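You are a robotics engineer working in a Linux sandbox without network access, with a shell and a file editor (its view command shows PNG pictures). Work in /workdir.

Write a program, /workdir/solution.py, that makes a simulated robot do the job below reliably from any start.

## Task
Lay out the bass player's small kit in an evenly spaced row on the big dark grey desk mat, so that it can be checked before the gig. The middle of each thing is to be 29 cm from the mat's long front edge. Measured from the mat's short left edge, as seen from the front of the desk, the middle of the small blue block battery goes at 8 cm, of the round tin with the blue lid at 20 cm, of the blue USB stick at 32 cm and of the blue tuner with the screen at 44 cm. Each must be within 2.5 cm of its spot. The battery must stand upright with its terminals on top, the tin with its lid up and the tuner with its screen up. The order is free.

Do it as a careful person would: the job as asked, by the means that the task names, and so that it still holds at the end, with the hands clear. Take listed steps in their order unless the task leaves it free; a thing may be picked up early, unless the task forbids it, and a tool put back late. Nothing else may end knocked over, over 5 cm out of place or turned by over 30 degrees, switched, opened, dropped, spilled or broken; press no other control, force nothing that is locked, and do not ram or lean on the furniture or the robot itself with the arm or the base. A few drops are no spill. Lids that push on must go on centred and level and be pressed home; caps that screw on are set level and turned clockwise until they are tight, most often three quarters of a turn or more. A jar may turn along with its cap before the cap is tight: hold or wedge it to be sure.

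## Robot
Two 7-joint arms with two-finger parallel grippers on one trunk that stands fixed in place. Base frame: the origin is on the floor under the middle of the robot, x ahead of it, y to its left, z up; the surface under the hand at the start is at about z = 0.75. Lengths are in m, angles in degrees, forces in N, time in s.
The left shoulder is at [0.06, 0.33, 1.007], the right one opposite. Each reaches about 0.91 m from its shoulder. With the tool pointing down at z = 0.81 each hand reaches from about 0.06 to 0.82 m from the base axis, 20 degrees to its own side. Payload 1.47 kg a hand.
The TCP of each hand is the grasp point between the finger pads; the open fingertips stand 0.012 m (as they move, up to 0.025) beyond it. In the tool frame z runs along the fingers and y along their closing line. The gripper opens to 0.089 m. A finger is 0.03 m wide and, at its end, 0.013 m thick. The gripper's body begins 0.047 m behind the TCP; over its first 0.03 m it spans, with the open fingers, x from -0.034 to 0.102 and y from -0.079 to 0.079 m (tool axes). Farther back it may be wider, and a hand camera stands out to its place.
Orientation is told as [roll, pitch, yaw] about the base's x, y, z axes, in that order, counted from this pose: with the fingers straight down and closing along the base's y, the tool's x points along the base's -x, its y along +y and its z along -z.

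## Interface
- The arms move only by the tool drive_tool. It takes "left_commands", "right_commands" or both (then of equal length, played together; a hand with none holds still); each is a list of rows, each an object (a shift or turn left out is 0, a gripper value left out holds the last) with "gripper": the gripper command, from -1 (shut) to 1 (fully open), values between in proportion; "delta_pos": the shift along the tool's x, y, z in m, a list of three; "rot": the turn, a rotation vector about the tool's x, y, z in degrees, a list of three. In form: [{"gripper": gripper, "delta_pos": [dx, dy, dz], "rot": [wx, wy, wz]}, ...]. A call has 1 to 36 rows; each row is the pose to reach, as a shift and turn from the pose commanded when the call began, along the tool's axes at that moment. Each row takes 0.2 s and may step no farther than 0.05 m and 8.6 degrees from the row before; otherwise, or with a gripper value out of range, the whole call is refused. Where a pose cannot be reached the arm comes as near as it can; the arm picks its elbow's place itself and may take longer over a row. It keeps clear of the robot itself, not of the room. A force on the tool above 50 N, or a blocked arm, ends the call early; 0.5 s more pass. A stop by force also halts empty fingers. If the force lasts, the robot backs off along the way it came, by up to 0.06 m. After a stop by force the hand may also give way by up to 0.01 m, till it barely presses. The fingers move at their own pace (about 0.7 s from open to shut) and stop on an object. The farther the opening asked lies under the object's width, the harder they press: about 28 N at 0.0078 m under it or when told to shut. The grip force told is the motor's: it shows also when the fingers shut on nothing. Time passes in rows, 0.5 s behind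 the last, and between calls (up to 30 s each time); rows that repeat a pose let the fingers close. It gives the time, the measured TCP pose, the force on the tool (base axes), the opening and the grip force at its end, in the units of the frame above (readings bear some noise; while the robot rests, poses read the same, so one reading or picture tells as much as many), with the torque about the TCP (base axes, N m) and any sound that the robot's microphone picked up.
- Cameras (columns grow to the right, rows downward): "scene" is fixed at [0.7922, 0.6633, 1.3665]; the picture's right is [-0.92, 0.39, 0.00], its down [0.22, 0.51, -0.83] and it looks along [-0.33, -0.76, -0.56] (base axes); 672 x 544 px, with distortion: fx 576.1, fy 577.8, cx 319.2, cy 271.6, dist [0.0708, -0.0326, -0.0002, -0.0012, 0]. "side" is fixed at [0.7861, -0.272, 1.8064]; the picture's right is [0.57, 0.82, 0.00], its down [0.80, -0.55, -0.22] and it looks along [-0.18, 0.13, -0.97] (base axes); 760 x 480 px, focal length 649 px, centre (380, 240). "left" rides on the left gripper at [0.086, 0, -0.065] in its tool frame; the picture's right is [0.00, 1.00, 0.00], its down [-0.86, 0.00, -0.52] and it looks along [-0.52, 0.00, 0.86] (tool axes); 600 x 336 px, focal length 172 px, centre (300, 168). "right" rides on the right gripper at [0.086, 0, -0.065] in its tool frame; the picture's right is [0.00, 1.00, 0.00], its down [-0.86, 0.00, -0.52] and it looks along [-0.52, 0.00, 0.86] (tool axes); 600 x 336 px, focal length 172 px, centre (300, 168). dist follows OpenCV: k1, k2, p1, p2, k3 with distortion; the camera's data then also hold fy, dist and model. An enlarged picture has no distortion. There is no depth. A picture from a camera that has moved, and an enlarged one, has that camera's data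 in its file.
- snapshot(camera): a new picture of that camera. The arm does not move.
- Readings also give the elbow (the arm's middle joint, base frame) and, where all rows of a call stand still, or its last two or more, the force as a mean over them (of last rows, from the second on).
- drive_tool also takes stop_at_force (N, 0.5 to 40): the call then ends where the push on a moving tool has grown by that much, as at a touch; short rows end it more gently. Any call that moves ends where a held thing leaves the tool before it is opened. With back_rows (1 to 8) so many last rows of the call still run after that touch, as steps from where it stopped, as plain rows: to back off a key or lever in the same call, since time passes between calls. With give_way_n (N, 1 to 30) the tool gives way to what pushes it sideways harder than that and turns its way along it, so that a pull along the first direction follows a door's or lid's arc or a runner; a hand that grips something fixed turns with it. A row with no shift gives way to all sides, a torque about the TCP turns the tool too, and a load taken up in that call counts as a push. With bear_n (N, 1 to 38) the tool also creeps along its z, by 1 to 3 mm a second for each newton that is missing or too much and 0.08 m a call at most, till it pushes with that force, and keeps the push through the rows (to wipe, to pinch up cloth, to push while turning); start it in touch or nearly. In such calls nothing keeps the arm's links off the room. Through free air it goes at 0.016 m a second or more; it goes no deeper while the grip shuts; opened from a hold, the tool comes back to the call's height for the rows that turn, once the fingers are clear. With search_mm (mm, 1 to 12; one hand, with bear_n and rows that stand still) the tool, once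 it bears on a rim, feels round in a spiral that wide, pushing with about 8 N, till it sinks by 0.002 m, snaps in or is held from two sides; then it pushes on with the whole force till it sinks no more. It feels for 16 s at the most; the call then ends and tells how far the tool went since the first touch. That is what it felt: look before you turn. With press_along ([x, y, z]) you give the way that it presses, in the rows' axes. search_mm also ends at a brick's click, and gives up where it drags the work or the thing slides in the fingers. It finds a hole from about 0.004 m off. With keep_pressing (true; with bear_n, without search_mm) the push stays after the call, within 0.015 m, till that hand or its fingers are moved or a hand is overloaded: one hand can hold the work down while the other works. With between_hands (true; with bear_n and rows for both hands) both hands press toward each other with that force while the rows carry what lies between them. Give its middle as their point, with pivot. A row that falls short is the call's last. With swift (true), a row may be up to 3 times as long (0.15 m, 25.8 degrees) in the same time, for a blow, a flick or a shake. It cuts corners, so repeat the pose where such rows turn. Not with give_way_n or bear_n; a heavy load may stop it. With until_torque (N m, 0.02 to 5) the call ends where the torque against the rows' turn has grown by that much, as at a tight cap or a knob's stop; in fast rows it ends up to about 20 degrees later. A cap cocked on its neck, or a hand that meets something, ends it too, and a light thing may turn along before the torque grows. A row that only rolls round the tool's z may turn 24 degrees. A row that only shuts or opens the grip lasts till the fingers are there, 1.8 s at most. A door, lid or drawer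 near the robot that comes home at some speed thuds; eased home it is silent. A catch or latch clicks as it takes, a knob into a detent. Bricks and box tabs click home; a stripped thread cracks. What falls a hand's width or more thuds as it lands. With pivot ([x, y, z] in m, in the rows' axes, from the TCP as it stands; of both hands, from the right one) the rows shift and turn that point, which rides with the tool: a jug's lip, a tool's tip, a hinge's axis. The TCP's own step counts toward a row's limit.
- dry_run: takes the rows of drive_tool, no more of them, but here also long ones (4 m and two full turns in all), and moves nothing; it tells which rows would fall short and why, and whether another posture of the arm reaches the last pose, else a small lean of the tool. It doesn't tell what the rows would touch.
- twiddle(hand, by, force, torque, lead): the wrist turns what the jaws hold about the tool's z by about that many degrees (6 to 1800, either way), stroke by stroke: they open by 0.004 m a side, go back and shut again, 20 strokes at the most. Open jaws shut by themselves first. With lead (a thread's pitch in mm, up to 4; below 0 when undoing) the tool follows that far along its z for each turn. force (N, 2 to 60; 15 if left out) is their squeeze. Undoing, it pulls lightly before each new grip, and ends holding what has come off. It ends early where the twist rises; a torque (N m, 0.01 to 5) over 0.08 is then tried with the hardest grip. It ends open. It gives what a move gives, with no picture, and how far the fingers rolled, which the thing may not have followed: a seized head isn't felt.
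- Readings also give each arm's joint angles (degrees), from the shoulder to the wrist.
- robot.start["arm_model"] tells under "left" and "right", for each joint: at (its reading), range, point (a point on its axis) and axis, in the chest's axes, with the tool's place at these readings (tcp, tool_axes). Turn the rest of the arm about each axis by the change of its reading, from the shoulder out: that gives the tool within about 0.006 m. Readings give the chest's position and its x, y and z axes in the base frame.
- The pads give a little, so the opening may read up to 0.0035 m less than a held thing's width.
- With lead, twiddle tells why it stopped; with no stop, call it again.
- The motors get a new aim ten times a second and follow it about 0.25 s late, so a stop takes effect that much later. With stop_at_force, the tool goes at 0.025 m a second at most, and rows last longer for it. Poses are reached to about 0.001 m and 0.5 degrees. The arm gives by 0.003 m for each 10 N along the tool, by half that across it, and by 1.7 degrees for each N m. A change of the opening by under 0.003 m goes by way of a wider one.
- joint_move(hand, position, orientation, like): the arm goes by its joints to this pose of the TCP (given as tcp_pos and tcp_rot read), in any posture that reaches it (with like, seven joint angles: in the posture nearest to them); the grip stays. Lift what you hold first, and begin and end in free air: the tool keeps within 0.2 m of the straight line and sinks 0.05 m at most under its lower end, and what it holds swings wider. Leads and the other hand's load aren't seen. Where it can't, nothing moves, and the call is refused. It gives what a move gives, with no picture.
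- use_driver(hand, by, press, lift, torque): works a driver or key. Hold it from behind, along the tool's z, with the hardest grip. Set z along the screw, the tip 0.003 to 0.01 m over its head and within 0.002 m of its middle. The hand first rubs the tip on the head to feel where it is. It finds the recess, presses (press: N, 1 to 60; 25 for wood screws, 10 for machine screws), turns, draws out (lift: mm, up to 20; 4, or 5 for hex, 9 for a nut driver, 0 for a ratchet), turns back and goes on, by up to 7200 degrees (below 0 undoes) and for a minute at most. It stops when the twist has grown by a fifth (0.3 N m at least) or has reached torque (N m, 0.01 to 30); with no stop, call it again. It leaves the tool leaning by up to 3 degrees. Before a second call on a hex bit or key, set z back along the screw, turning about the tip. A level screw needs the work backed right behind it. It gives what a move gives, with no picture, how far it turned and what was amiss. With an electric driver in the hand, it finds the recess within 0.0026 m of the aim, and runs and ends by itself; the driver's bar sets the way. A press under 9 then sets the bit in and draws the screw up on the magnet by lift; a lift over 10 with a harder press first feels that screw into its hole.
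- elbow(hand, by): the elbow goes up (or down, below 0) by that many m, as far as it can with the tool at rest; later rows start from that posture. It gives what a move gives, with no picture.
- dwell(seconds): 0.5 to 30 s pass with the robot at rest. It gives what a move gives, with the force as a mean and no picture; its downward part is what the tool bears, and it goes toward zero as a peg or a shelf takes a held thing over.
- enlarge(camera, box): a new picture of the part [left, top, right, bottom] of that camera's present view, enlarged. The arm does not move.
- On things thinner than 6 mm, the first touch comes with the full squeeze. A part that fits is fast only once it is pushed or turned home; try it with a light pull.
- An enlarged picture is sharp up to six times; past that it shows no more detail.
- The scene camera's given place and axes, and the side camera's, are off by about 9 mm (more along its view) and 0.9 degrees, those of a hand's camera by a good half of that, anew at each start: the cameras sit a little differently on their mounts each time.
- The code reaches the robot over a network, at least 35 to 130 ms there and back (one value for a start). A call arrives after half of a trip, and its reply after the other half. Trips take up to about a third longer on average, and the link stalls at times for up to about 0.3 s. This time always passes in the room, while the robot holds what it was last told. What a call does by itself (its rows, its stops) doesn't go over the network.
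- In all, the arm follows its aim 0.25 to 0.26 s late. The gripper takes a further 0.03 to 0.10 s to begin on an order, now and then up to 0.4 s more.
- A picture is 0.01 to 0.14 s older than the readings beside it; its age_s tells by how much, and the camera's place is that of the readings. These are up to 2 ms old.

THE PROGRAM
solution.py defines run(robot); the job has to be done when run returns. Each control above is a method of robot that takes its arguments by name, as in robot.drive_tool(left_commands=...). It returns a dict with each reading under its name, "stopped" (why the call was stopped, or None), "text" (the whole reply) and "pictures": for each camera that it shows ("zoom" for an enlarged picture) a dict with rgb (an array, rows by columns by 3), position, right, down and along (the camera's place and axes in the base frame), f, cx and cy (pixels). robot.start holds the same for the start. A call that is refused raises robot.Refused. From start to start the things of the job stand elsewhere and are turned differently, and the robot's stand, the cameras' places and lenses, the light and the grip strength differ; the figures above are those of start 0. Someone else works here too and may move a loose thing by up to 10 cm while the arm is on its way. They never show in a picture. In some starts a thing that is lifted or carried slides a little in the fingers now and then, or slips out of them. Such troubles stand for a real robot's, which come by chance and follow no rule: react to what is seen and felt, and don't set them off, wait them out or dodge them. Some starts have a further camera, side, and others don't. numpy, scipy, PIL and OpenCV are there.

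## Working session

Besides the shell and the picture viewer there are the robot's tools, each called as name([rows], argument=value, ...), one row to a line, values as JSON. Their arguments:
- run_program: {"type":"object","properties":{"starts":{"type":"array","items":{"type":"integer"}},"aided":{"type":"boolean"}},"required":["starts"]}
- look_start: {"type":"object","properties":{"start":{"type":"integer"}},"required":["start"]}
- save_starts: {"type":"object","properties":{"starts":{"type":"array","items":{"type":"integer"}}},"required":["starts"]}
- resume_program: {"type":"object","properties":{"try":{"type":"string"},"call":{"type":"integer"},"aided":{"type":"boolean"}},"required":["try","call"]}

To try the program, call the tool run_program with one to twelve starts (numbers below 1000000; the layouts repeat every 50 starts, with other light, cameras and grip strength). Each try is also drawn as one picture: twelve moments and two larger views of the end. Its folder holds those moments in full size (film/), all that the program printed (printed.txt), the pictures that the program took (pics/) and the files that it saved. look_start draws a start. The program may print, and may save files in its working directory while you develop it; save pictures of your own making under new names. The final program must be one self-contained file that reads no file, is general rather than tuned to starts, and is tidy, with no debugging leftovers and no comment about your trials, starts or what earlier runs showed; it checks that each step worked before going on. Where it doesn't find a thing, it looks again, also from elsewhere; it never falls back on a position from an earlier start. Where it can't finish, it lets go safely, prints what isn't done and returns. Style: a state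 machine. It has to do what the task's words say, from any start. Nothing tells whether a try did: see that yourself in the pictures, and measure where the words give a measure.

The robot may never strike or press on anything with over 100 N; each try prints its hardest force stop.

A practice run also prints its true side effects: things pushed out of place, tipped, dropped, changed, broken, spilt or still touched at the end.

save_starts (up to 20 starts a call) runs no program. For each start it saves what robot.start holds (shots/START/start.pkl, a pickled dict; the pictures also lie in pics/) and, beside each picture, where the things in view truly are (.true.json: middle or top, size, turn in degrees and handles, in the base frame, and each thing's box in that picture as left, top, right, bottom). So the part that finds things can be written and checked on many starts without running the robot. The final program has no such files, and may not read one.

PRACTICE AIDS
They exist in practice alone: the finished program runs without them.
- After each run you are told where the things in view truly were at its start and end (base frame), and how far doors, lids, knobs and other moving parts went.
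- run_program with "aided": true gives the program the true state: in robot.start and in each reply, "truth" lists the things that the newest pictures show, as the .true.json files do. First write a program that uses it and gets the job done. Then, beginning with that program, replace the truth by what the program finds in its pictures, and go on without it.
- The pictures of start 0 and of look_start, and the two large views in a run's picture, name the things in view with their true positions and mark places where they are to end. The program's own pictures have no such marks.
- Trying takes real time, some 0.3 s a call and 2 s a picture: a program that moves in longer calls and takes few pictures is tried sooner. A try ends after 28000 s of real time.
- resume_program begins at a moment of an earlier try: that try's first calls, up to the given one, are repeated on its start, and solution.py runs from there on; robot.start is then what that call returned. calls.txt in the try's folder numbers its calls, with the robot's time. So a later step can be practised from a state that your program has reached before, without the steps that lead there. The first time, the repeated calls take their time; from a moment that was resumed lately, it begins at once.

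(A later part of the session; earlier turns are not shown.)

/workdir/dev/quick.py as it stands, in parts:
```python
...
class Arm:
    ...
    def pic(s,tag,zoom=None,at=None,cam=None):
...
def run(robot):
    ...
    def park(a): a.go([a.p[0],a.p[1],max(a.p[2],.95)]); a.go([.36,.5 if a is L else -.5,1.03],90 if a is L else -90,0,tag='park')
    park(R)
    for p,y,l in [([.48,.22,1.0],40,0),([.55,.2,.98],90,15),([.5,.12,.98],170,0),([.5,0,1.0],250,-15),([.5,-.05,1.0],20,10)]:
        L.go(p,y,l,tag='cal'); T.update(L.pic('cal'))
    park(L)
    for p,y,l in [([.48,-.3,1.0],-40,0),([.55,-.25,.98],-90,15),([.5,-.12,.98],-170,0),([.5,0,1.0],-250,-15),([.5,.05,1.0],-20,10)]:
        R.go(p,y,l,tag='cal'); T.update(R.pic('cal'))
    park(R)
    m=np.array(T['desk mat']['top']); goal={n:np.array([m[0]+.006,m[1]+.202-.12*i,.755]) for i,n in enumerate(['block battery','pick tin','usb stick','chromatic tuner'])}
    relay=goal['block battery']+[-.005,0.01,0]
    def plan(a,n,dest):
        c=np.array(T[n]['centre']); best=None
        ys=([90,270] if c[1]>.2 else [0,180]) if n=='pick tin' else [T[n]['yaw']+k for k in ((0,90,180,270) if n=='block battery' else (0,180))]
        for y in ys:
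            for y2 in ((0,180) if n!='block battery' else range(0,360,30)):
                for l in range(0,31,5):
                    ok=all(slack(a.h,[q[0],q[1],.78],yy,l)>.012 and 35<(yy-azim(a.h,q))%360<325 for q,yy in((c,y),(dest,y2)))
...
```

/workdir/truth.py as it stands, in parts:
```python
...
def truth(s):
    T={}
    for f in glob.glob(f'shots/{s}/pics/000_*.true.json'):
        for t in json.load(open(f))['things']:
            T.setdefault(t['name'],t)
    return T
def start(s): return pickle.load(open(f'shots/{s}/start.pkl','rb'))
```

```bash
cd /workdir; f(){ cut -c1-250 $1 | sed 's/stopped in row//; s/the force on the tool changed by.*/TOUCH/; s/  */ /g'; }; f runs/009_start6/log.txt | tail -22 | head -12 | grep -v '^after'; echo;  f runs/009_start22/log.txt | tail -26 | head -16| grep -v '^after'; echo; grep -h '^held' runs/009_*/log.txt | awk '{$1="";print}' | paste - - | awk '$NF>2 || 1' | head -0; for s in 1 6 7 10 13 22; do grep -h '^held' runs/009_start$s/log.txt | awk '$NF>0' | sed "s/^/$s /"; done; grep -h '^bump\|^down.*row' runs/009_start13/log.txt | cut -c1-150
```

```text
 right 220.6 [ 0.616 -0.218 0.95 ] 180 0.0 err [-0.2 -1. 0.8] F [-0.4, -1.3, -0.6] gap 0.0889 0.1 [ 7 19 5 95 -2 66 12] 
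park right 223.8 [ 0.36 -0.5 1.03] 270 0 err [ 0.6 -0.3 -0.1] F [-0.3, 0.1, -0.2] gap 0.0889 0.0 [ -7 -27 -19 131 -9 76 -111] 
 left 224.9 [0.36 0.5 1.03] 90 0.0 err [0.2 0.1 0.1] F [-0.1, -0.2, 0.6] gap 0.0889 0.0 [ 55 -62 -52 127 -45 98 -75] 
look left 228.1 [0.68 0.2 0.91] 90 0 err [ 0.4 0.5 -1. ] F [-0.2, 0.0, 0.5] gap 0.0889 0.1 [ 153 -55 -113 74 -50 82 -54] 
hover left 229.3 [0.68 0.153 0.854] 90 10 err [-0.9 -0.2 0.1] F [0.4, -0.1, 0.7] gap 0.0379 0.0 [ 151 -62 -111 79 -50 70 -51] 
down left 232.9 [0.68 0.153 0.786] 90 10.0 err [-0.2 0.2 -0.1] F [-0.3, -1.2, 0.8] gap 0.0379 0.0 [ 152 -68 -115 81 -54 64 -50] 
close left 234.7 [0.68 0.153 0.785] 90 10.0 err [-0.1 0.2 0. ] F [-0.6, -0.2, -0.3] gap 0.0178 27.7 [ 152 -68 -115 81 -54 64 -50] 
lift left 236.1 [0.68 0.153 0.826] 90 10.0 err [-0.3 0.2 -0. ] F [0.9, -0.6, -0.1] gap 0.0178 27.6 [ 151 -65 -113 80 -52 68 -51] 
held block battery [ 0.001 -0. 0.012] 180 0
carry left 239.2 [ 0.664 -0.095 0.826] 120 10 err [ 4.7 56.3 0.6] F [-0.3, 0.3, -0.4] gap 0.0178 27.9 [175 -81 -97 61 -77 79 -11] ['left hand out of reach, approached as far as the arm can: row 8 (row 8: joint 1 at its end (1 is at the shoulder)
held block battery [ 0.002 -0. 0.012] 174 0
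lower left 240.8 [ 0.664 -0.095 0.803] 120 10.0 err [ 4.1 52.6 16.5] F [0.5, -0.3, 0.5] gap 0.0178 28.0 [176 -84 -92 61 -82 81 -9] ['left hand out of reach, approached as far as the arm can: row 1 (row 1: joint 1 at its end (1 is at the shoulder

park right 228.9 [ 0.36 -0.5 1.03] 270 0 err [ 0.3 0. -1.1] F [0.5, -0.4, 0.1] gap 0.0887 0.0 [ -14 -27 -13 132 -6 74 -114] 
 left 229.9 [0.378 0.51 0.988] 90 0.0 err [ 43.6 24.4 -96.3] F [0.2, 0.5, 0.0] gap 0.0887 0.0 [ 66 -93 -69 135 -80 98 -71] 
look left 232.9 [0.715 0.248 0.91 ] 109 0 err [ 22.8 6.1 -30.7] F [-0.4, 0.1, -0.5] gap 0.0887 0.0 [147 -80 -86 68 -85 92 -37] 
hover left 234.5 [0.729 0.207 0.855] 109 20 err [ 19.7 2. -20.3] F [0.0, 0.3, -0.5] gap 0.038 0.1 [142 -91 -83 74 -83 76 -38] 
down left 236.0 [0.729 0.207 0.787] 109 20.0 err [19.1 2.2 40.6] F [0.5, -0.1, 0.4] gap 0.0372 0.1 [143 -92 -84 73 -83 76 -38] 2 (left hand): TOUCH
 left 237.2 [0.729 0.207 0.887] 108 21.5 err [0.5 0.3 1.9] F [0.0, 0.3, -0.5] gap 0.0372 0.2 [143 -86 -80 73 -77 83 -36] 
 left 238.3 [0.729 0.207 0.9 ] 108 21.5 err [-0.2 -0.6 0.3] F [-0.3, 0.4, -0.1] gap 0.0372 0.0 [143 -85 -80 72 -76 84 -36] 
look left 239.8 [0.715 0.247 0.91 ] 109 0 err [-0.9 -0.5 -0.6] F [-0.9, -0.8, 0.1] gap 0.0887 0.0 [151 -75 -88 62 -78 99 -36] 
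hover left 241.3 [0.729 0.206 0.855] 109 20 err [ 0.7 -0.2 -0.1] F [-0.1, 0.2, -0.3] gap 0.0377 0.1 [143 -88 -83 74 -79 81 -35] 
down left 244.9 [0.729 0.206 0.787] 109 20.0 err [ 0.6 0.1 -0.4] F [-0.5, -0.7, 0.2] gap 0.0377 0.1 [142 -93 -87 76 -82 75 -35] 
close left 246.3 [0.729 0.206 0.787] 109 20.0 err [ 0.4 0.1 -0.2] F [1.3, -0.6, -0.5] gap 0.0175 27.8 [142 -93 -87 76 -82 75 -35] 
lift left 247.7 [0.729 0.206 0.827] 109 20.0 err [-1.6 1.3 -1.1] F [-0.9, 0.3, -0.3] gap 0.0175 27.4 [141 -91 -84 76 -82 79 -34] 
held block battery [ 0.002 -0. 0.014] 1 0
carry left 250.8 [ 0.711 -0.095 0.827] 150 20 err [ 3.4 41.9 1.8] F [0.2, 0.3, 0.7] gap 0.0084 7.5 [175 -87 -90 62 -95 73 22] ['left hand out of reach, approached as far as the arm can: row 12 (row 12: joint 1 at its end (1 is at the shoulder);
held block battery [-0.014 -0.001 0.048] 354 2
lower left 251.7 [ 0.711 -0.095 0.804] 150 20.0 err [ 3. 41.4 24.4] F [0.4, 0.3, 4.2] gap 0.0084 7.4 [175 -87 -90 62 -95 73 23] ['left hand out of reach, approached as far as the arm can: row 1 (row 1: joint 1 at its end (1 is at the shoulder);

6 held chromatic tuner [-0.001 -0.     0.017] 180 1
7 held usb stick [0.002 0.    0.022] 180 1
7 held usb stick [0.002 0.    0.022] 180 1
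10 held usb stick [-0.003 -0.     0.023] 180 1
10 held chromatic tuner [-0.001 -0.     0.017] 180 1
13 held chromatic tuner [-0.     0.001  0.013] 180 3
13 held chromatic tuner [0.    0.    0.014] 180 3
22 held pick tin [-0.001  0.     0.009] 171 1
22 held pick tin [-0.     0.     0.008] 171 1
22 held block battery [-0.014 -0.001  0.048] 354 2
down left 137.0 [0.628 0.113 0.773] 154 0.0 err [ 1.6  0.8 -0.3] F [0.4, -0.1, 2.0] gap 0.0728 0.3 [151 -83 -95  87 -83  85  32] stopped in row 3 (lef
```

```bash
cd /workdir; cat > mont.py <<'E'
import pickle,sys,numpy as np
from PIL import Image, ImageDraw
def mont(ims,out,cols=4,sc=1.0,labels=None):
    ims=[Image.fromarray(i) if isinstance(i,np.ndarray) else i for i in ims]
    ims=[i.convert('RGB').resize((int(i.width*sc),int(i.height*sc)),Image.LANCZOS) for i in ims]
    w=max(i.width for i in ims);h=max(i.height for i in ims)
    M=Image.new('RGB',(w*cols,h*((len(ims)+cols-1)//cols)))
    for k,i in enumerate(ims):
        if labels: ImageDraw.Draw(i).text((3,3),str(labels[k]),fill=(0,255,0),font_size=13)
        M.paste(i,(k%cols*w,k//cols*h))
    M.save(out)
E
python3 -c "
from mont import *; import glob,random
random.seed(1)
fs=[]
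for s in [1,6,10,13,7,22]:
    for k in ['look','after','hover','held']:
        fs.append(random.choice(sorted(glob.glob(f'runs/009_start{s}/*_{k}_*.pkl'))))
mont([pickle.load(open(f,'rb'))['pic']['rgb'] for f in fs],'v/a.png',4,.75,[f[9:] for f in fs])"
```

```text
(no output)
```

View /workdir/v/a.png

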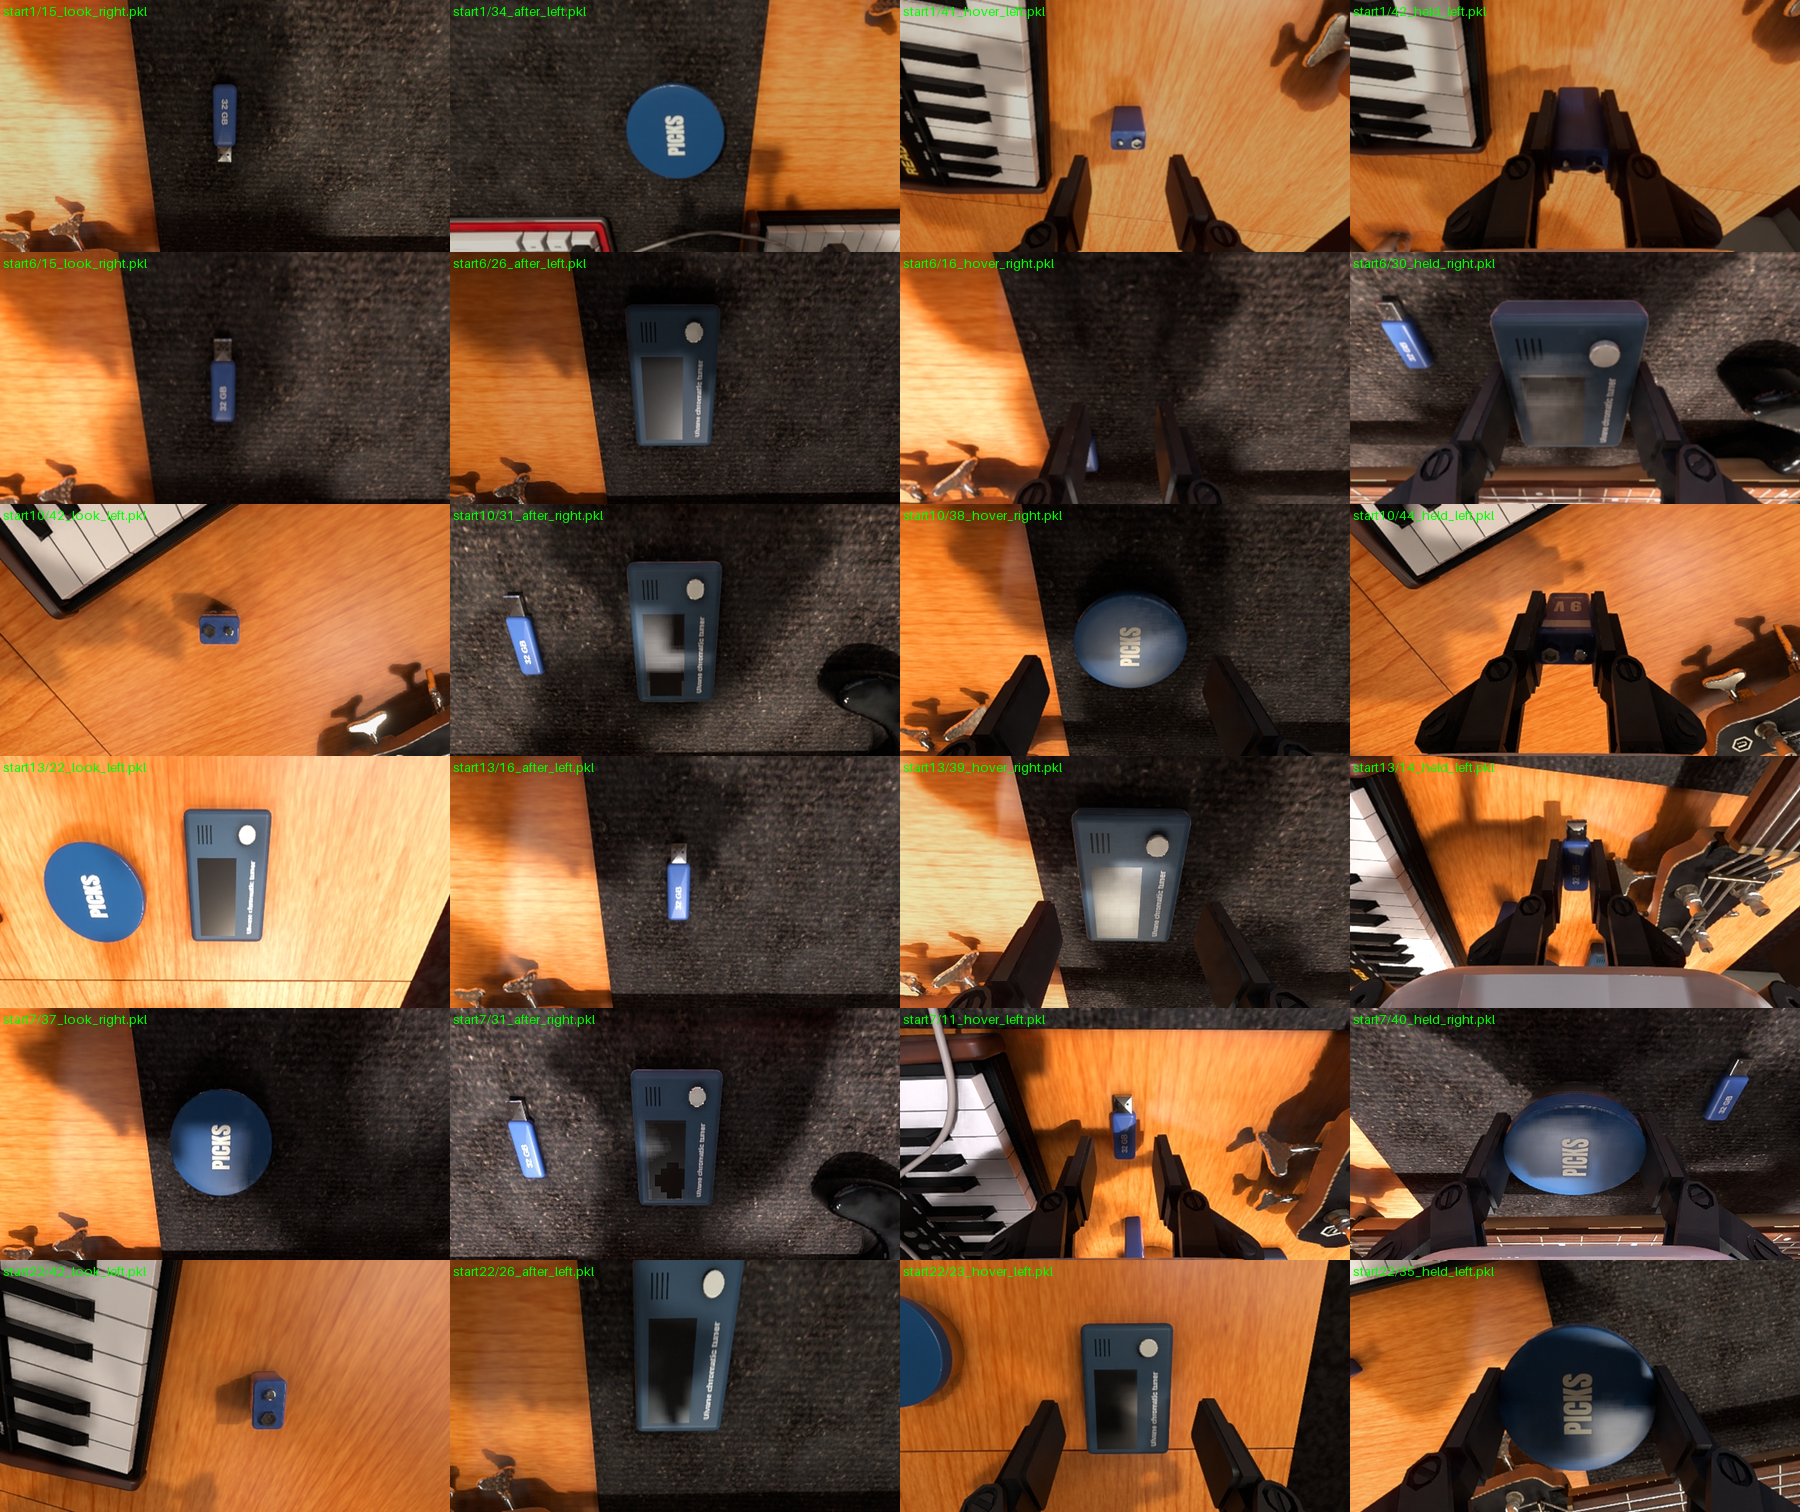

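```bash
cd /workdir; cat > dev/cal.py <<'E'
import numpy as np, cv2, pickle, glob, itertools, time
from scipy.spatial.transform import Rotation as Rot
from scipy.optimize import least_squares
DESK=.75
class View:
    def __init__(s,pic,mount=np.zeros(6)):
        s.rgb=pic['rgb']; s.f=pic['f']; s.c=np.array([pic['cx'],pic['cy']])-.5
        s.given=np.array(pic['position']),Rot.from_matrix(np.stack([pic['right'],pic['down'],pic['along']],1)).as_matrix()
        s.mount(mount)
    def mount(s,m):
        p,R=s.given; s.p=p+R@m[:3]; s.R=R@Rot.from_rotvec(m[3:]).as_matrix()
    def project(s,P):
        d=(P-s.p)@s.R; return s.c+s.f*d[...,:2]/np.maximum(d[...,2:],1e-3)
    def rays(s,uv):
        d=(np.asarray(uv,float)-s.c)/s.f; d=np.concatenate([d,np.ones_like(d[...,:1])],-1)@s.R.T
        return d/np.linalg.norm(d,axis=-1,keepdims=True)
    def on_plane(s,uv,z):
        d=s.rays(uv); return s.p+d*((z-s.p[2])/np.minimum(d[...,2:],-1e-3))
def features(v):
    res=.0015; g=np.arange(-.4,.4,res); X,Y=np.meshgrid(v.p[0]+g,v.p[1]+g,indexing='ij')
    uv=v.project(np.stack([X,Y,X*0+DESK+.02],-1)).astype('f4')
    grey=cv2.cvtColor(v.rgb,cv2.COLOR_RGB2GRAY); grey=(255*(grey/255)**.7).astype('u1')
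    top=cv2.remap(grey,uv,None,cv2.INTER_CUBIC)
    ok=(uv[...,0]>4)&(uv[...,0]<595)&(uv[...,1]>4)&((uv[...,1]<190)|((abs(uv[...,0]-300)<60)&(uv[...,1]<270)))
    k,d=cv2.SIFT_create(1500,contrastThreshold=.015).detectAndCompute(top,ok.astype('u1'))
    k=np.array([p.pt for p in k if 1]) -.25
    P=np.stack([v.p[0]+g[0]+k[:,1]*res,v.p[1]+g[0]+k[:,0]*res,k[:,0]*0+DESK+.02],-1)
    return v.project(P),P,d
def calibrate(views,plane=False):
    F=[features(v) for v in views]; pairs=[]
    for i,j in itertools.combinations(range(len(views)),2):
        near=np.linalg.norm(F[i][1][:,None]-F[j][1][None],axis=-1)<.06
        m=[a for a in cv2.BFMatcher().knnMatch(F[i][2],F[j][2],2,near.astype('u1')) if len(a)==2 and a[0].distance<.7*a[1].distance]
        if m: pairs.append((views[i],views[j],F[i][0][[a[0].queryIdx for a in m]],F[j][0][[a[0].trainIdx for a in m]]))
    def miss(m):
        for v in views: v.mount(m)
        out=[]
        for a,b,ua,ub in pairs:
            n=np.cross(a.rays(ua),b.rays(ub)); out.append(n@(b.p-a.p)/np.maximum(np.linalg.norm(n,axis=1),.05))
        return np.concatenate(out)
    m=np.zeros(6)
    for sc in (.004,.0006):
        m=least_squares(lambda m:np.r_[miss(m)/sc,m/np.repeat([.005,.009],3)],m,loss='cauchy',x_scale=.005).x
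    r=miss(m)
    return m,len(r),(abs(r)<.001).sum(),np.median(abs(r)),[len(p[2]) for p in pairs]
def load(f): return pickle.load(open(f,'rb'))
if __name__=='__main__':
    np.set_printoptions(precision=2,suppress=True,linewidth=200)
    M={}
    for d in sorted(glob.glob('runs/00[49]_start*')):
        for h in ['left','right']:
            V=[View(load(f)['pic']) for f in sorted(glob.glob(f'{d}/*_cal_{h}.pkl'))]
            t=time.time(); m,n,k,med,c=calibrate(V); M[d,h]=m
            print(d,h,m[:3]*1e3,np.degrees(m[3:]),n,k,'%.2f'%(med*1e3),c,'%.1fs'%(time.time()-t))
    pickle.dump(M,open('dev/mounts.pkl','wb'))
E
python3 dev/cal.py
```

```text
runs/004_start0 left [-2.69  3.79  7.6 ] [-0.3   0.29 -0.15] 686 332 1.14 [98, 90, 80, 33, 108, 25, 22, 131, 46, 53] 3.3s
runs/004_start0 right [ 4.53 -0.52 -2.39] [0.08 0.04 0.1 ] 576 263 1.72 [89, 52, 18, 81, 81, 40, 51, 54, 53, 57] 2.5s
runs/004_start4 left [ 2.08  0.41 -2.63] [ 0.09  0.31 -0.21] 739 423 0.69 [118, 68, 77, 24, 109, 53, 13, 155, 56, 66] 2.7s
runs/004_start4 right [-1.66  2.36  1.23] [ 0.25  0.04 -0.1 ] 543 298 0.63 [77, 38, 9, 56, 59, 9, 45, 133, 72, 45] 2.6s
runs/009_start1 left [-1.98  1.28  1.35] [ 0.2  -0.03  0.33] 693 412 0.63 [60, 64, 81, 52, 81, 29, 30, 146, 83, 67] 2.3s
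runs/009_start1 right [ 2.01  3.98 -8.23] [-0.15  0.16 -0.02] 511 234 1.39 [54, 49, 10, 90, 78, 25, 44, 45, 71, 45] 2.5s
runs/009_start10 left [4.08 2.05 5.03] [ 0.31  0.14 -0.21] 875 523 0.58 [118, 66, 95, 51, 117, 80, 36, 173, 64, 75] 2.7s
runs/009_start10 right [-0.09 -1.23  1.51] [ 0.34 -0.32 -0.08] 518 251 1.11 [64, 72, 25, 86, 44, 13, 14, 96, 59, 45] 2.4s
runs/009_start13 left [-0.77  2.18 -7.01] [-0.42 -0.11 -0.42] 929 543 0.59 [127, 69, 143, 45, 129, 92, 33, 161, 65, 65] 3.1s
runs/009_start13 right [-1.67  2.38 12.15] [ 0.36 -0.19 -0.26] 520 242 1.56 [76, 54, 26, 72, 40, 29, 30, 79, 66, 48] 2.8s
runs/009_start22 left [-0.61 -3.05  8.18] [-0.19 -0.12  0.68] 746 449 0.61 [95, 98, 74, 27, 134, 51, 15, 156, 45, 51] 2.9s
runs/009_start22 right [3.65 5.38 5.91] [ 0.02 -0.1   0.47] 576 339 0.53 [110, 78, 10, 72, 89, 16, 27, 96, 48, 30] 2.6s
runs/009_start6 left [1.23 0.25 0.26] [0.31 0.17 0.3 ] 736 410 0.72 [110, 77, 99, 41, 89, 57, 16, 141, 50, 56] 2.7s
runs/009_start6 right [ 1.62 -6.81  8.91] [-0.29  0.12  0.01] 581 321 0.72 [129, 41, 22, 89, 115, 26, 58, 46, 34, 21] 2.4s
runs/009_start7 left [ 2.58  4.86 -6.1 ] [-0.02 -0.54  0.72] 818 435 0.79 [111, 114, 119, 29, 96, 49, 41, 170, 50, 39] 2.3s
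runs/009_start7 right [-0.15 -5.23 -5.71] [-0.18  0.34 -0.06] 418 138 6.02 [50, 29, 20, 28, 34, 42, 32, 97, 31, 55] 2.6s
```

```bash
cd /workdir; cat > /tmp/m.py <<'E'
import sys; sys.path[:0]=['/workdir','/workdir/dev']
from mont import *; from cal import *; import random
M=load('dev/mounts.pkl'); random.seed(int(sys.argv[1]))
fs=[f for f in sorted(glob.glob('runs/00[49]_start*/*.pkl')) if any(k in f for k in('look','after','hover'))]
random.shuffle(fs); out=[];lab=[]
for f in fs:
    d=load(f); v=View(d['pic'],M[f.rsplit('/',1)[0],d['hand']]); t=d['truth']; t=t['things'] if isinstance(t,dict) else t
    for x in t:
        if x['name'] in sys.argv[2].split(',') :
            u=v.project(np.array(x['centre']))
            r=int(v.f*(x['size'][0]*.7+.015)/np.linalg.norm(v.p-x['centre']))
            if not(r<u[0]<600-r and r<u[1]<336-r): continue
            im=cv2.GaussianBlur(v.rgb.astype('f4'),(0,0),1); c=(im[...,2]-im[...,0])/(im[...,2]+im[...,0]+20)
            col=np.zeros_like(v.rgb); 
            for th,k in [(-.3,(70,0,0)),(-.1,(130,70,0)),(.0,(90,90,90)),(.05,(0,160,0)),(.1,(0,200,255)),(.2,(0,0,255))]: col[c>th]=k
            a,b=int(u[1])-r,int(u[0])-r
            out.append(np.hstack([cv2.resize(i[a:a+2*r,b:b+2*r],(150,150)) for i in((255*(v.rgb/255)**.7).astype('u1'),col)])); lab.append(f[14:-4])
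    if len(out)>=42: break
mont(out[:42],'v/a.png',6,1,lab)
E
python3 /tmp/m.py 1 'block battery,usb stick,pick tin,chromatic tuner'
```

```text
(no output)
```

View /workdir/v/a.png

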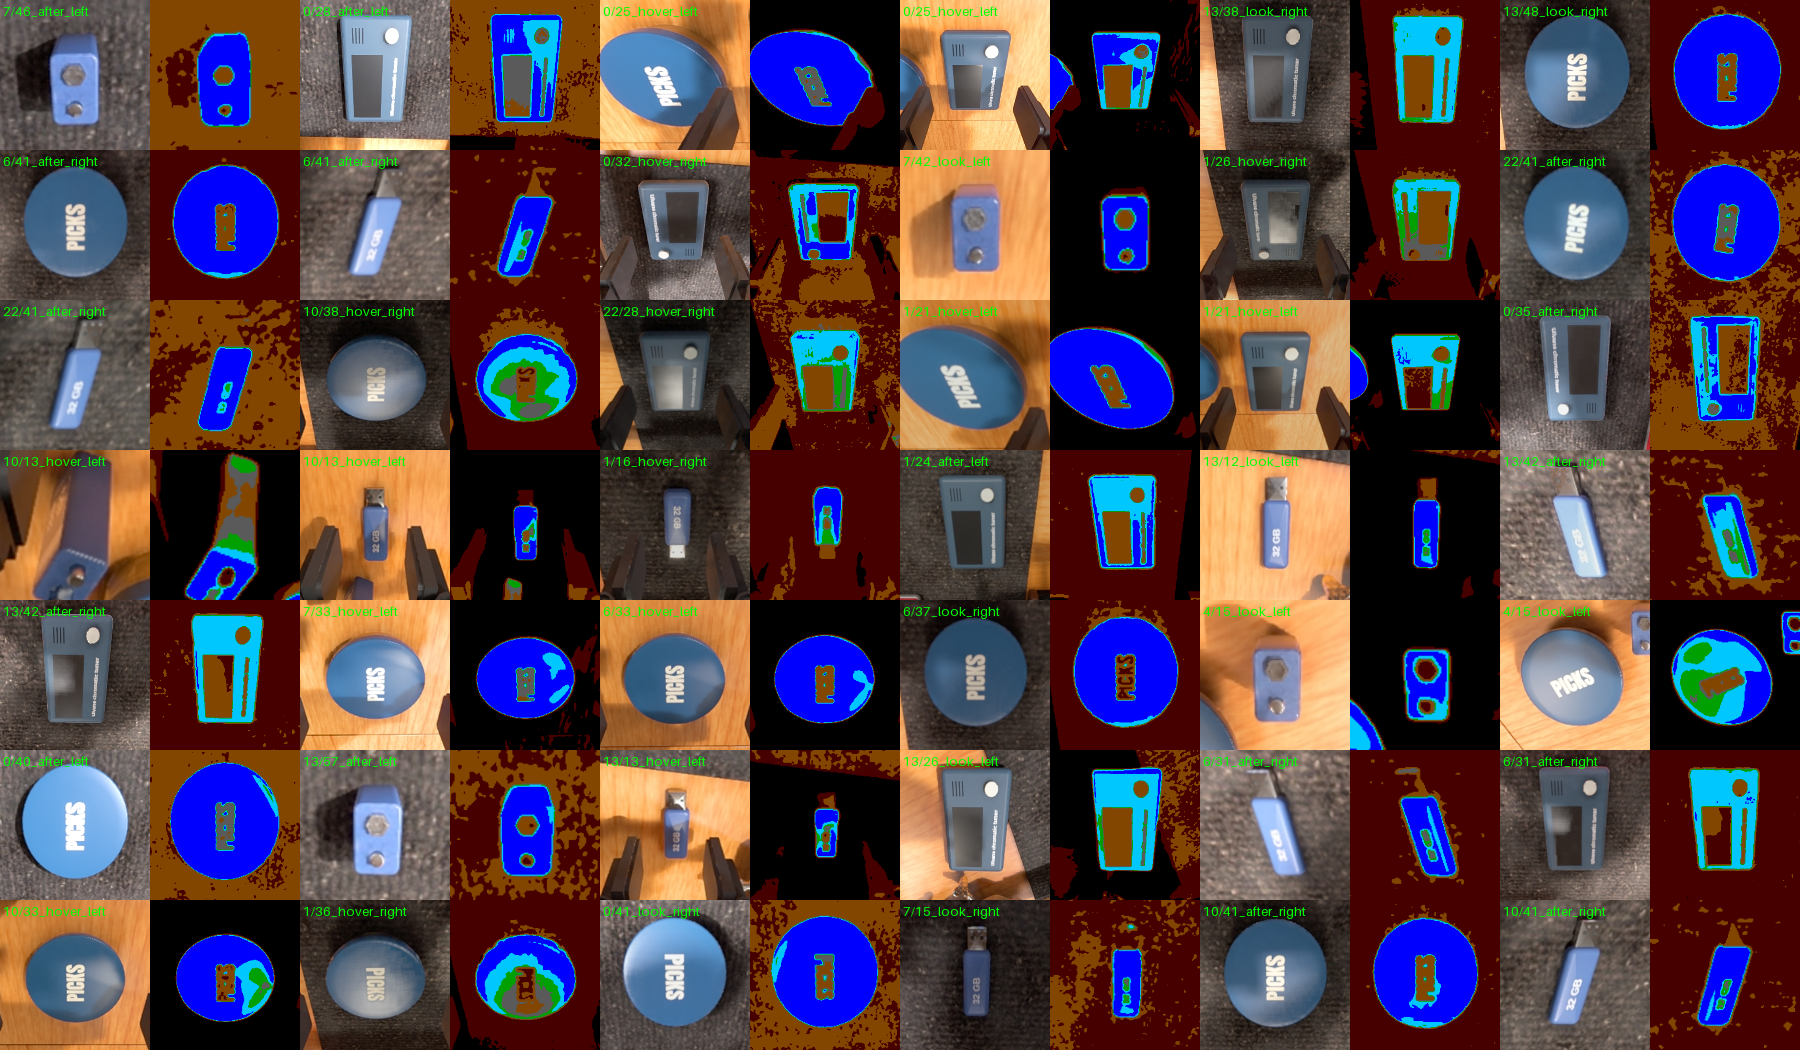

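```bash
cd /workdir; cat > /tmp/f.py <<'E'
import sys; sys.path[:0]=['/workdir','/workdir/dev']
from cal import *
np.set_printoptions(precision=2,suppress=True,linewidth=200)
M=load('dev/mounts.pkl')
A=np.linspace(0,2*np.pi,48,endpoint=False); N=np.stack([np.cos(A),np.sin(A)])
def chroma(v):
    im=cv2.GaussianBlur(v.rgb.astype('f4'),(0,0),1); return (im[...,2]-im[...,0])/(im[...,2]+im[...,0]+20)
def pts(name,s):
    if name=='pick tin':
        a=np.linspace(0,2*np.pi,48,endpoint=False); return np.array([[r*np.cos(t),r*np.sin(t),z] for t in a for r,z in[(s[0]/2-s[3],s[2]-s[3]),(s[0]/2-s[3],.015+s[3]),(.035-s[3],s[3])]])
    return np.array([[a*(s[0]/2-s[3]),b*(s[1]/2-s[3]),z] for a in(-1,1) for b in(-1,1) for z in(s[3],s[2]-s[3])])
S={'block battery':[.026,.018,.045,.002],'pick tin':[.077,.077,.023,.002],'usb stick':[.044,.018,.009,.003],'chromatic tuner':[.1,.064,.017,.004]}
def res(v,hull,name,s,x,z0):
    P=Rot.from_rotvec([0,0,x[2]]).apply(pts(name,s))+[x[0],x[1],z0]; zm=z0+s[2]/2
    Q=v.p+(P-v.p)*((zm-v.p[2])/(P[:,2:]-v.p[2]))
    return (Q[:,:2]@N).max(0)+s[3]-(v.on_plane(hull,zm)[:,:2]@N).max(0)
D={n:[] for n in S}
for f in sorted(glob.glob('runs/00[49]_start*/*.pkl')):
    if not any(k in f for k in('look','after')): continue
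    d=load(f); v=View(d['pic'],M[f.rsplit('/',1)[0],d['hand']]); t=d['truth']; t=t['things'] if isinstance(t,dict) else t
    c=chroma(v); n,lab=cv2.connectedComponents((c>.03).astype('u1'))
    for x in t:
        if x['name'] not in S or x['tilt']>1: continue
        s=S[x['name']]; u=v.project(Rot.from_euler('z',x['yaw'],degrees=True).apply(pts(x['name'],s))+[*x['centre'][:2],x['foot_top_z'][0]])
        if u.min()<12 or (u>[588,324]).any(): continue
        m=np.zeros(c.shape,'u1'); cv2.fillConvexPoly(m,cv2.convexHull(u.astype('i4')),1); l=np.bincount(lab[m>0],minlength=2); l[0]=0
        hull=cv2.convexHull(np.argwhere(lab==l.argmax())[:,::-1].astype('f4'))[:,0]
        x0=np.r_[x['centre'][:2],np.radians(x['yaw'])]; z0=.755 if x['foot_top_z'][0]>.752 else .75
        o=least_squares(lambda p:res(v,hull,x['name'],s,p,z0)*1e3,x0,loss='soft_l1',f_scale=.7,x_scale=[.001,.001,.03])
        e=Rot.from_rotvec([0,0,-x0[2]]).apply([*(o.x-x0)[:2],0])[:2]*1e3
        D[x['name']].append((f,v,hull,o.x,z0,np.r_[e,np.degrees(o.x[2]-x0[2]),np.sqrt(np.mean(o.fun**2)),o.fun.mean(),z0>.752,d['hand']=='left']))
for n in D:
    E=np.array([d[-1] for d in D[n]]); print(n,len(E))
    for k in(0,1):
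        e=E[E[:,5]==k]; print('  mat' if k else '  wood',len(e),'mean',e.mean(0)[:5],'sd',e.std(0)[:5],'max',abs(e-np.median(e,0)*[1,1,0,0,0,0,0]).max(0)[:5])
    for k in (0,1):
        o=least_squares(lambda s:np.concatenate([res(d[1],d[2],n,s,d[3],d[4]) for d in D[n] if d[-1][5]==k])*1e3,S[n],loss='soft_l1',x_scale=.001); print('  size',o.x*1e3)
    for d in sorted(D[n],key=lambda d:-d[-1][3])[:3]: print('   ',d[0],d[-1])
E
python3 /tmp/f.py
```

```text
block battery 17
  wood 12 mean [0.07 0.04 0.01 2.73 2.16] sd [0.49 0.4  1.69 0.91 0.68] max [1.18 0.58 3.5  5.11 3.89]
  mat 5 mean [-0.78 -0.44 -1.1   0.79 -0.65] sd [0.55 0.55 1.2  0.11 0.07] max [0.92 0.94 2.04 0.99 0.72]
  size [19.6  15.03 50.38  0.82]
  size [28.91 20.18 47.3   4.85]
    runs/009_start22/12_look_left.pkl [ 1.2  -0.16  3.5   5.11  3.89  0.    1.  ]
    runs/009_start10/12_look_left.pkl [ 0.28  0.56 -3.    3.85  3.17  0.    1.  ]
    runs/009_start22/42_look_left.pkl [0.45 0.1  0.79 2.91 2.21 0.   1.  ]
pick tin 32
  wood 12 mean [  -0.35    0.51 -303.41    0.41    0.28] sd [  0.3    0.93 919.2    0.25   0.25] max [   0.64    1.74 1316.25    0.85    0.74]
  mat 20 mean [ -0.39  -0.17 145.05   1.39  -1.36] sd [  0.64   0.54 739.69   0.29   0.3 ] max [   1.83    1.51 1335.      2.02    2.  ]
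  size [77.07 73.92 24.24  5.57]
  size [79.26 97.31 19.41 -1.53]
    runs/009_start1/34_after_left.pkl [  -2.21   -0.22 1027.5     2.02   -2.      1.      1.  ]
    runs/009_start22/41_after_right.pkl [-0.93 -0.58 46.5   1.8  -1.79  1.    0.  ]
    runs/004_start0/45_after_right.pkl [-0.45 -0.07  0.    1.75 -1.74  1.    0.  ]
usb stick 46
  wood 12 mean [-6.28  0.01  0.04  0.78  0.71] sd [0.36 0.41 0.08 0.19 0.2 ] max [1.02 0.95 0.24 1.35 1.31]
  mat 34 mean [-6.92 -0.09  0.1   0.89 -0.84] sd [0.7  0.65 1.13 0.27 0.27] max [1.47 1.41 2.15 1.4  1.34]
  size [44.66 16.89  9.8   4.55]
  size [45.51 19.24  9.2   3.19]
    runs/009_start22/31_after_right.pkl [-8.03  0.69  1.05  1.4  -1.34  1.    0.  ]
    runs/004_start4/22_after_left.pkl [-7.2  -0.29  0.    1.35  1.31  0.    1.  ]
    runs/009_start22/41_after_right.pkl [-8.05 -0.94  1.84  1.3  -1.25  1.    0.  ]
chromatic tuner 31
  wood 8 mean [ 0.01 -0.    0.12  1.8   1.75] sd [0.04 0.01 0.33 0.17 0.18] max [0.11 0.02 1.   2.07 2.04]
  mat 23 mean [-0.43 -0.06 -0.05  0.73  0.56] sd [0.64 0.77 0.33 0.36 0.44] max [1.1  2.02 0.72 1.46 1.4 ]
  size [98.25 61.66 15.86  4.33]
  size [99.96 63.69 18.57  5.54]
    runs/009_start10/22_look_left.pkl [0.   0.   0.   2.07 2.04 0.   1.  ]
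    runs/009_start13/22_look_left.pkl [0.   0.   0.   1.96 1.9  0.   1.  ]
    runs/009_start1/20_look_left.pkl [0.   0.   0.   1.95 1.92 0.   1.  ]
```

```bash
cd /workdir; cat > /tmp/c.py <<'E'
import sys; sys.path[:0]=['/workdir','/workdir/dev']
from cal import *; from truth import *
np.set_printoptions(precision=2,suppress=True,linewidth=200)
def samp(v,x0,x1,y0,y1):
    X,Y=np.meshgrid(np.arange(x0,x1,.003),np.arange(y0,y1,.003)); uv=v.project(np.stack([X,Y,X*0+.752],-1)).reshape(-1,2)
    uv=uv[(uv[:,0]>1)&(uv[:,0]<598)&(uv[:,1]>1)&(uv[:,1]<190)].round().astype(int)
    im=cv2.GaussianBlur(v.rgb.astype('f4'),(0,0),1)[uv[:,1],uv[:,0]]
    return (im[:,2]-im[:,0])/(im[:,2]+im[:,0]+20),im.mean(1)
Mt=[];Wd=[]
for s in range(30):
    T=truth(s);S=start(s); dx,dy,_=np.array(T['desk mat']['top'])-[.61,-.3,.755]
    for h in('left','right'):
        v=View(S['pictures'][h])
        c,g=samp(v,.54+dx,.67+dx,-.45+dy,-.06+dy)
        if len(c)>300: Mt.append(np.r_[np.percentile(c,[1,50,99]),np.percentile(g,[1,50,99])])
        c,g=samp(v,.32+dx,.37+dx,.0+dy,.5+dy)
        if len(c)>300: Wd.append(np.r_[np.percentile(c,[1,50,99]),np.percentile(g,[1,50,99])])
for A in(Mt,Wd): print(len(A)); print(np.percentile(A,[0,10,50,90,100],axis=0))
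M=load('dev/mounts.pkl')
from scipy.ndimage import map_coordinates
np.set_printoptions(precision=4)
for d in ['runs/009_start1','runs/009_start6','runs/009_start10']:
    T=truth(int(d.split('start')[1])); dx,dy,_=np.array(T['desk mat']['top'])-[.61,-.3,.755]
    F=[];L=[]
    for f in sorted(glob.glob(d+'/*_cal_*.pkl')):
        p=load(f); v=View(p['pic'],M[d,p['hand']]); R=v.rgb[...,0].astype(float)-v.rgb[...,2]; t=np.arange(-.015,.015,.0003)
        def edge(P):
            uv=v.project(P)
            if uv.min()<2 or uv[:,0].max()>597 or uv[:,1].max()>190: return np.nan
            g=-np.gradient(cv2.GaussianBlur(map_coordinates(R,uv.T[::-1],order=1)[None],(0,0),4)[0]); return t[g.argmax()]
        F.append([.335+edge(np.stack([.335+dx+t,t*0+y+dy,t*0+.753],-1)) for y in(-.06,-.1,-.2,-.3,-.4)])
        L.append([-.02-edge(np.stack([t*0+x+dx,-.02+dy-t,t*0+.753],-1)) for x in(.37,.4,.53,.6,.67)])
    print(np.nanmedian(F,0),np.nanmedian(L,0))
E
python3 /tmp/c.py 2>/dev/null
```

```text
49
[[ -0.3   -0.22  -0.19   9.15  18.1   38.31]
 [ -0.25  -0.19  -0.15  11.39  24.37  45.84]
 [ -0.21  -0.16  -0.12  17.84  33.52  64.47]
 [ -0.15  -0.1   -0.07  28.61  53.2   85.94]
 [ -0.1   -0.07  -0.04  37.54  87.16 111.81]]
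56
[[ -0.69  -0.61  -0.53 105.42 126.6  138.62]
 [ -0.63  -0.52  -0.44 123.38 147.26 161.37]
 [ -0.51  -0.36  -0.27 158.2  181.63 198.4 ]
 [ -0.23  -0.17  -0.12 207.43 219.14 234.3 ]
 [ -0.17  -0.11  -0.08 222.32 236.55 242.3 ]]
[0.3394 0.3385 0.3369 0.3352 0.3323] [-0.0174 -0.018  -0.02   -0.0215 -0.0228]
[0.3398 0.3392 0.3356 0.3353 0.3329] [-0.0171 -0.0177 -0.0203 -0.0218 -0.0234]
[0.3386 0.338  0.3362 0.3341 0.332 ] [-0.0162 -0.017  -0.0192 -0.0206 -0.0222]
```

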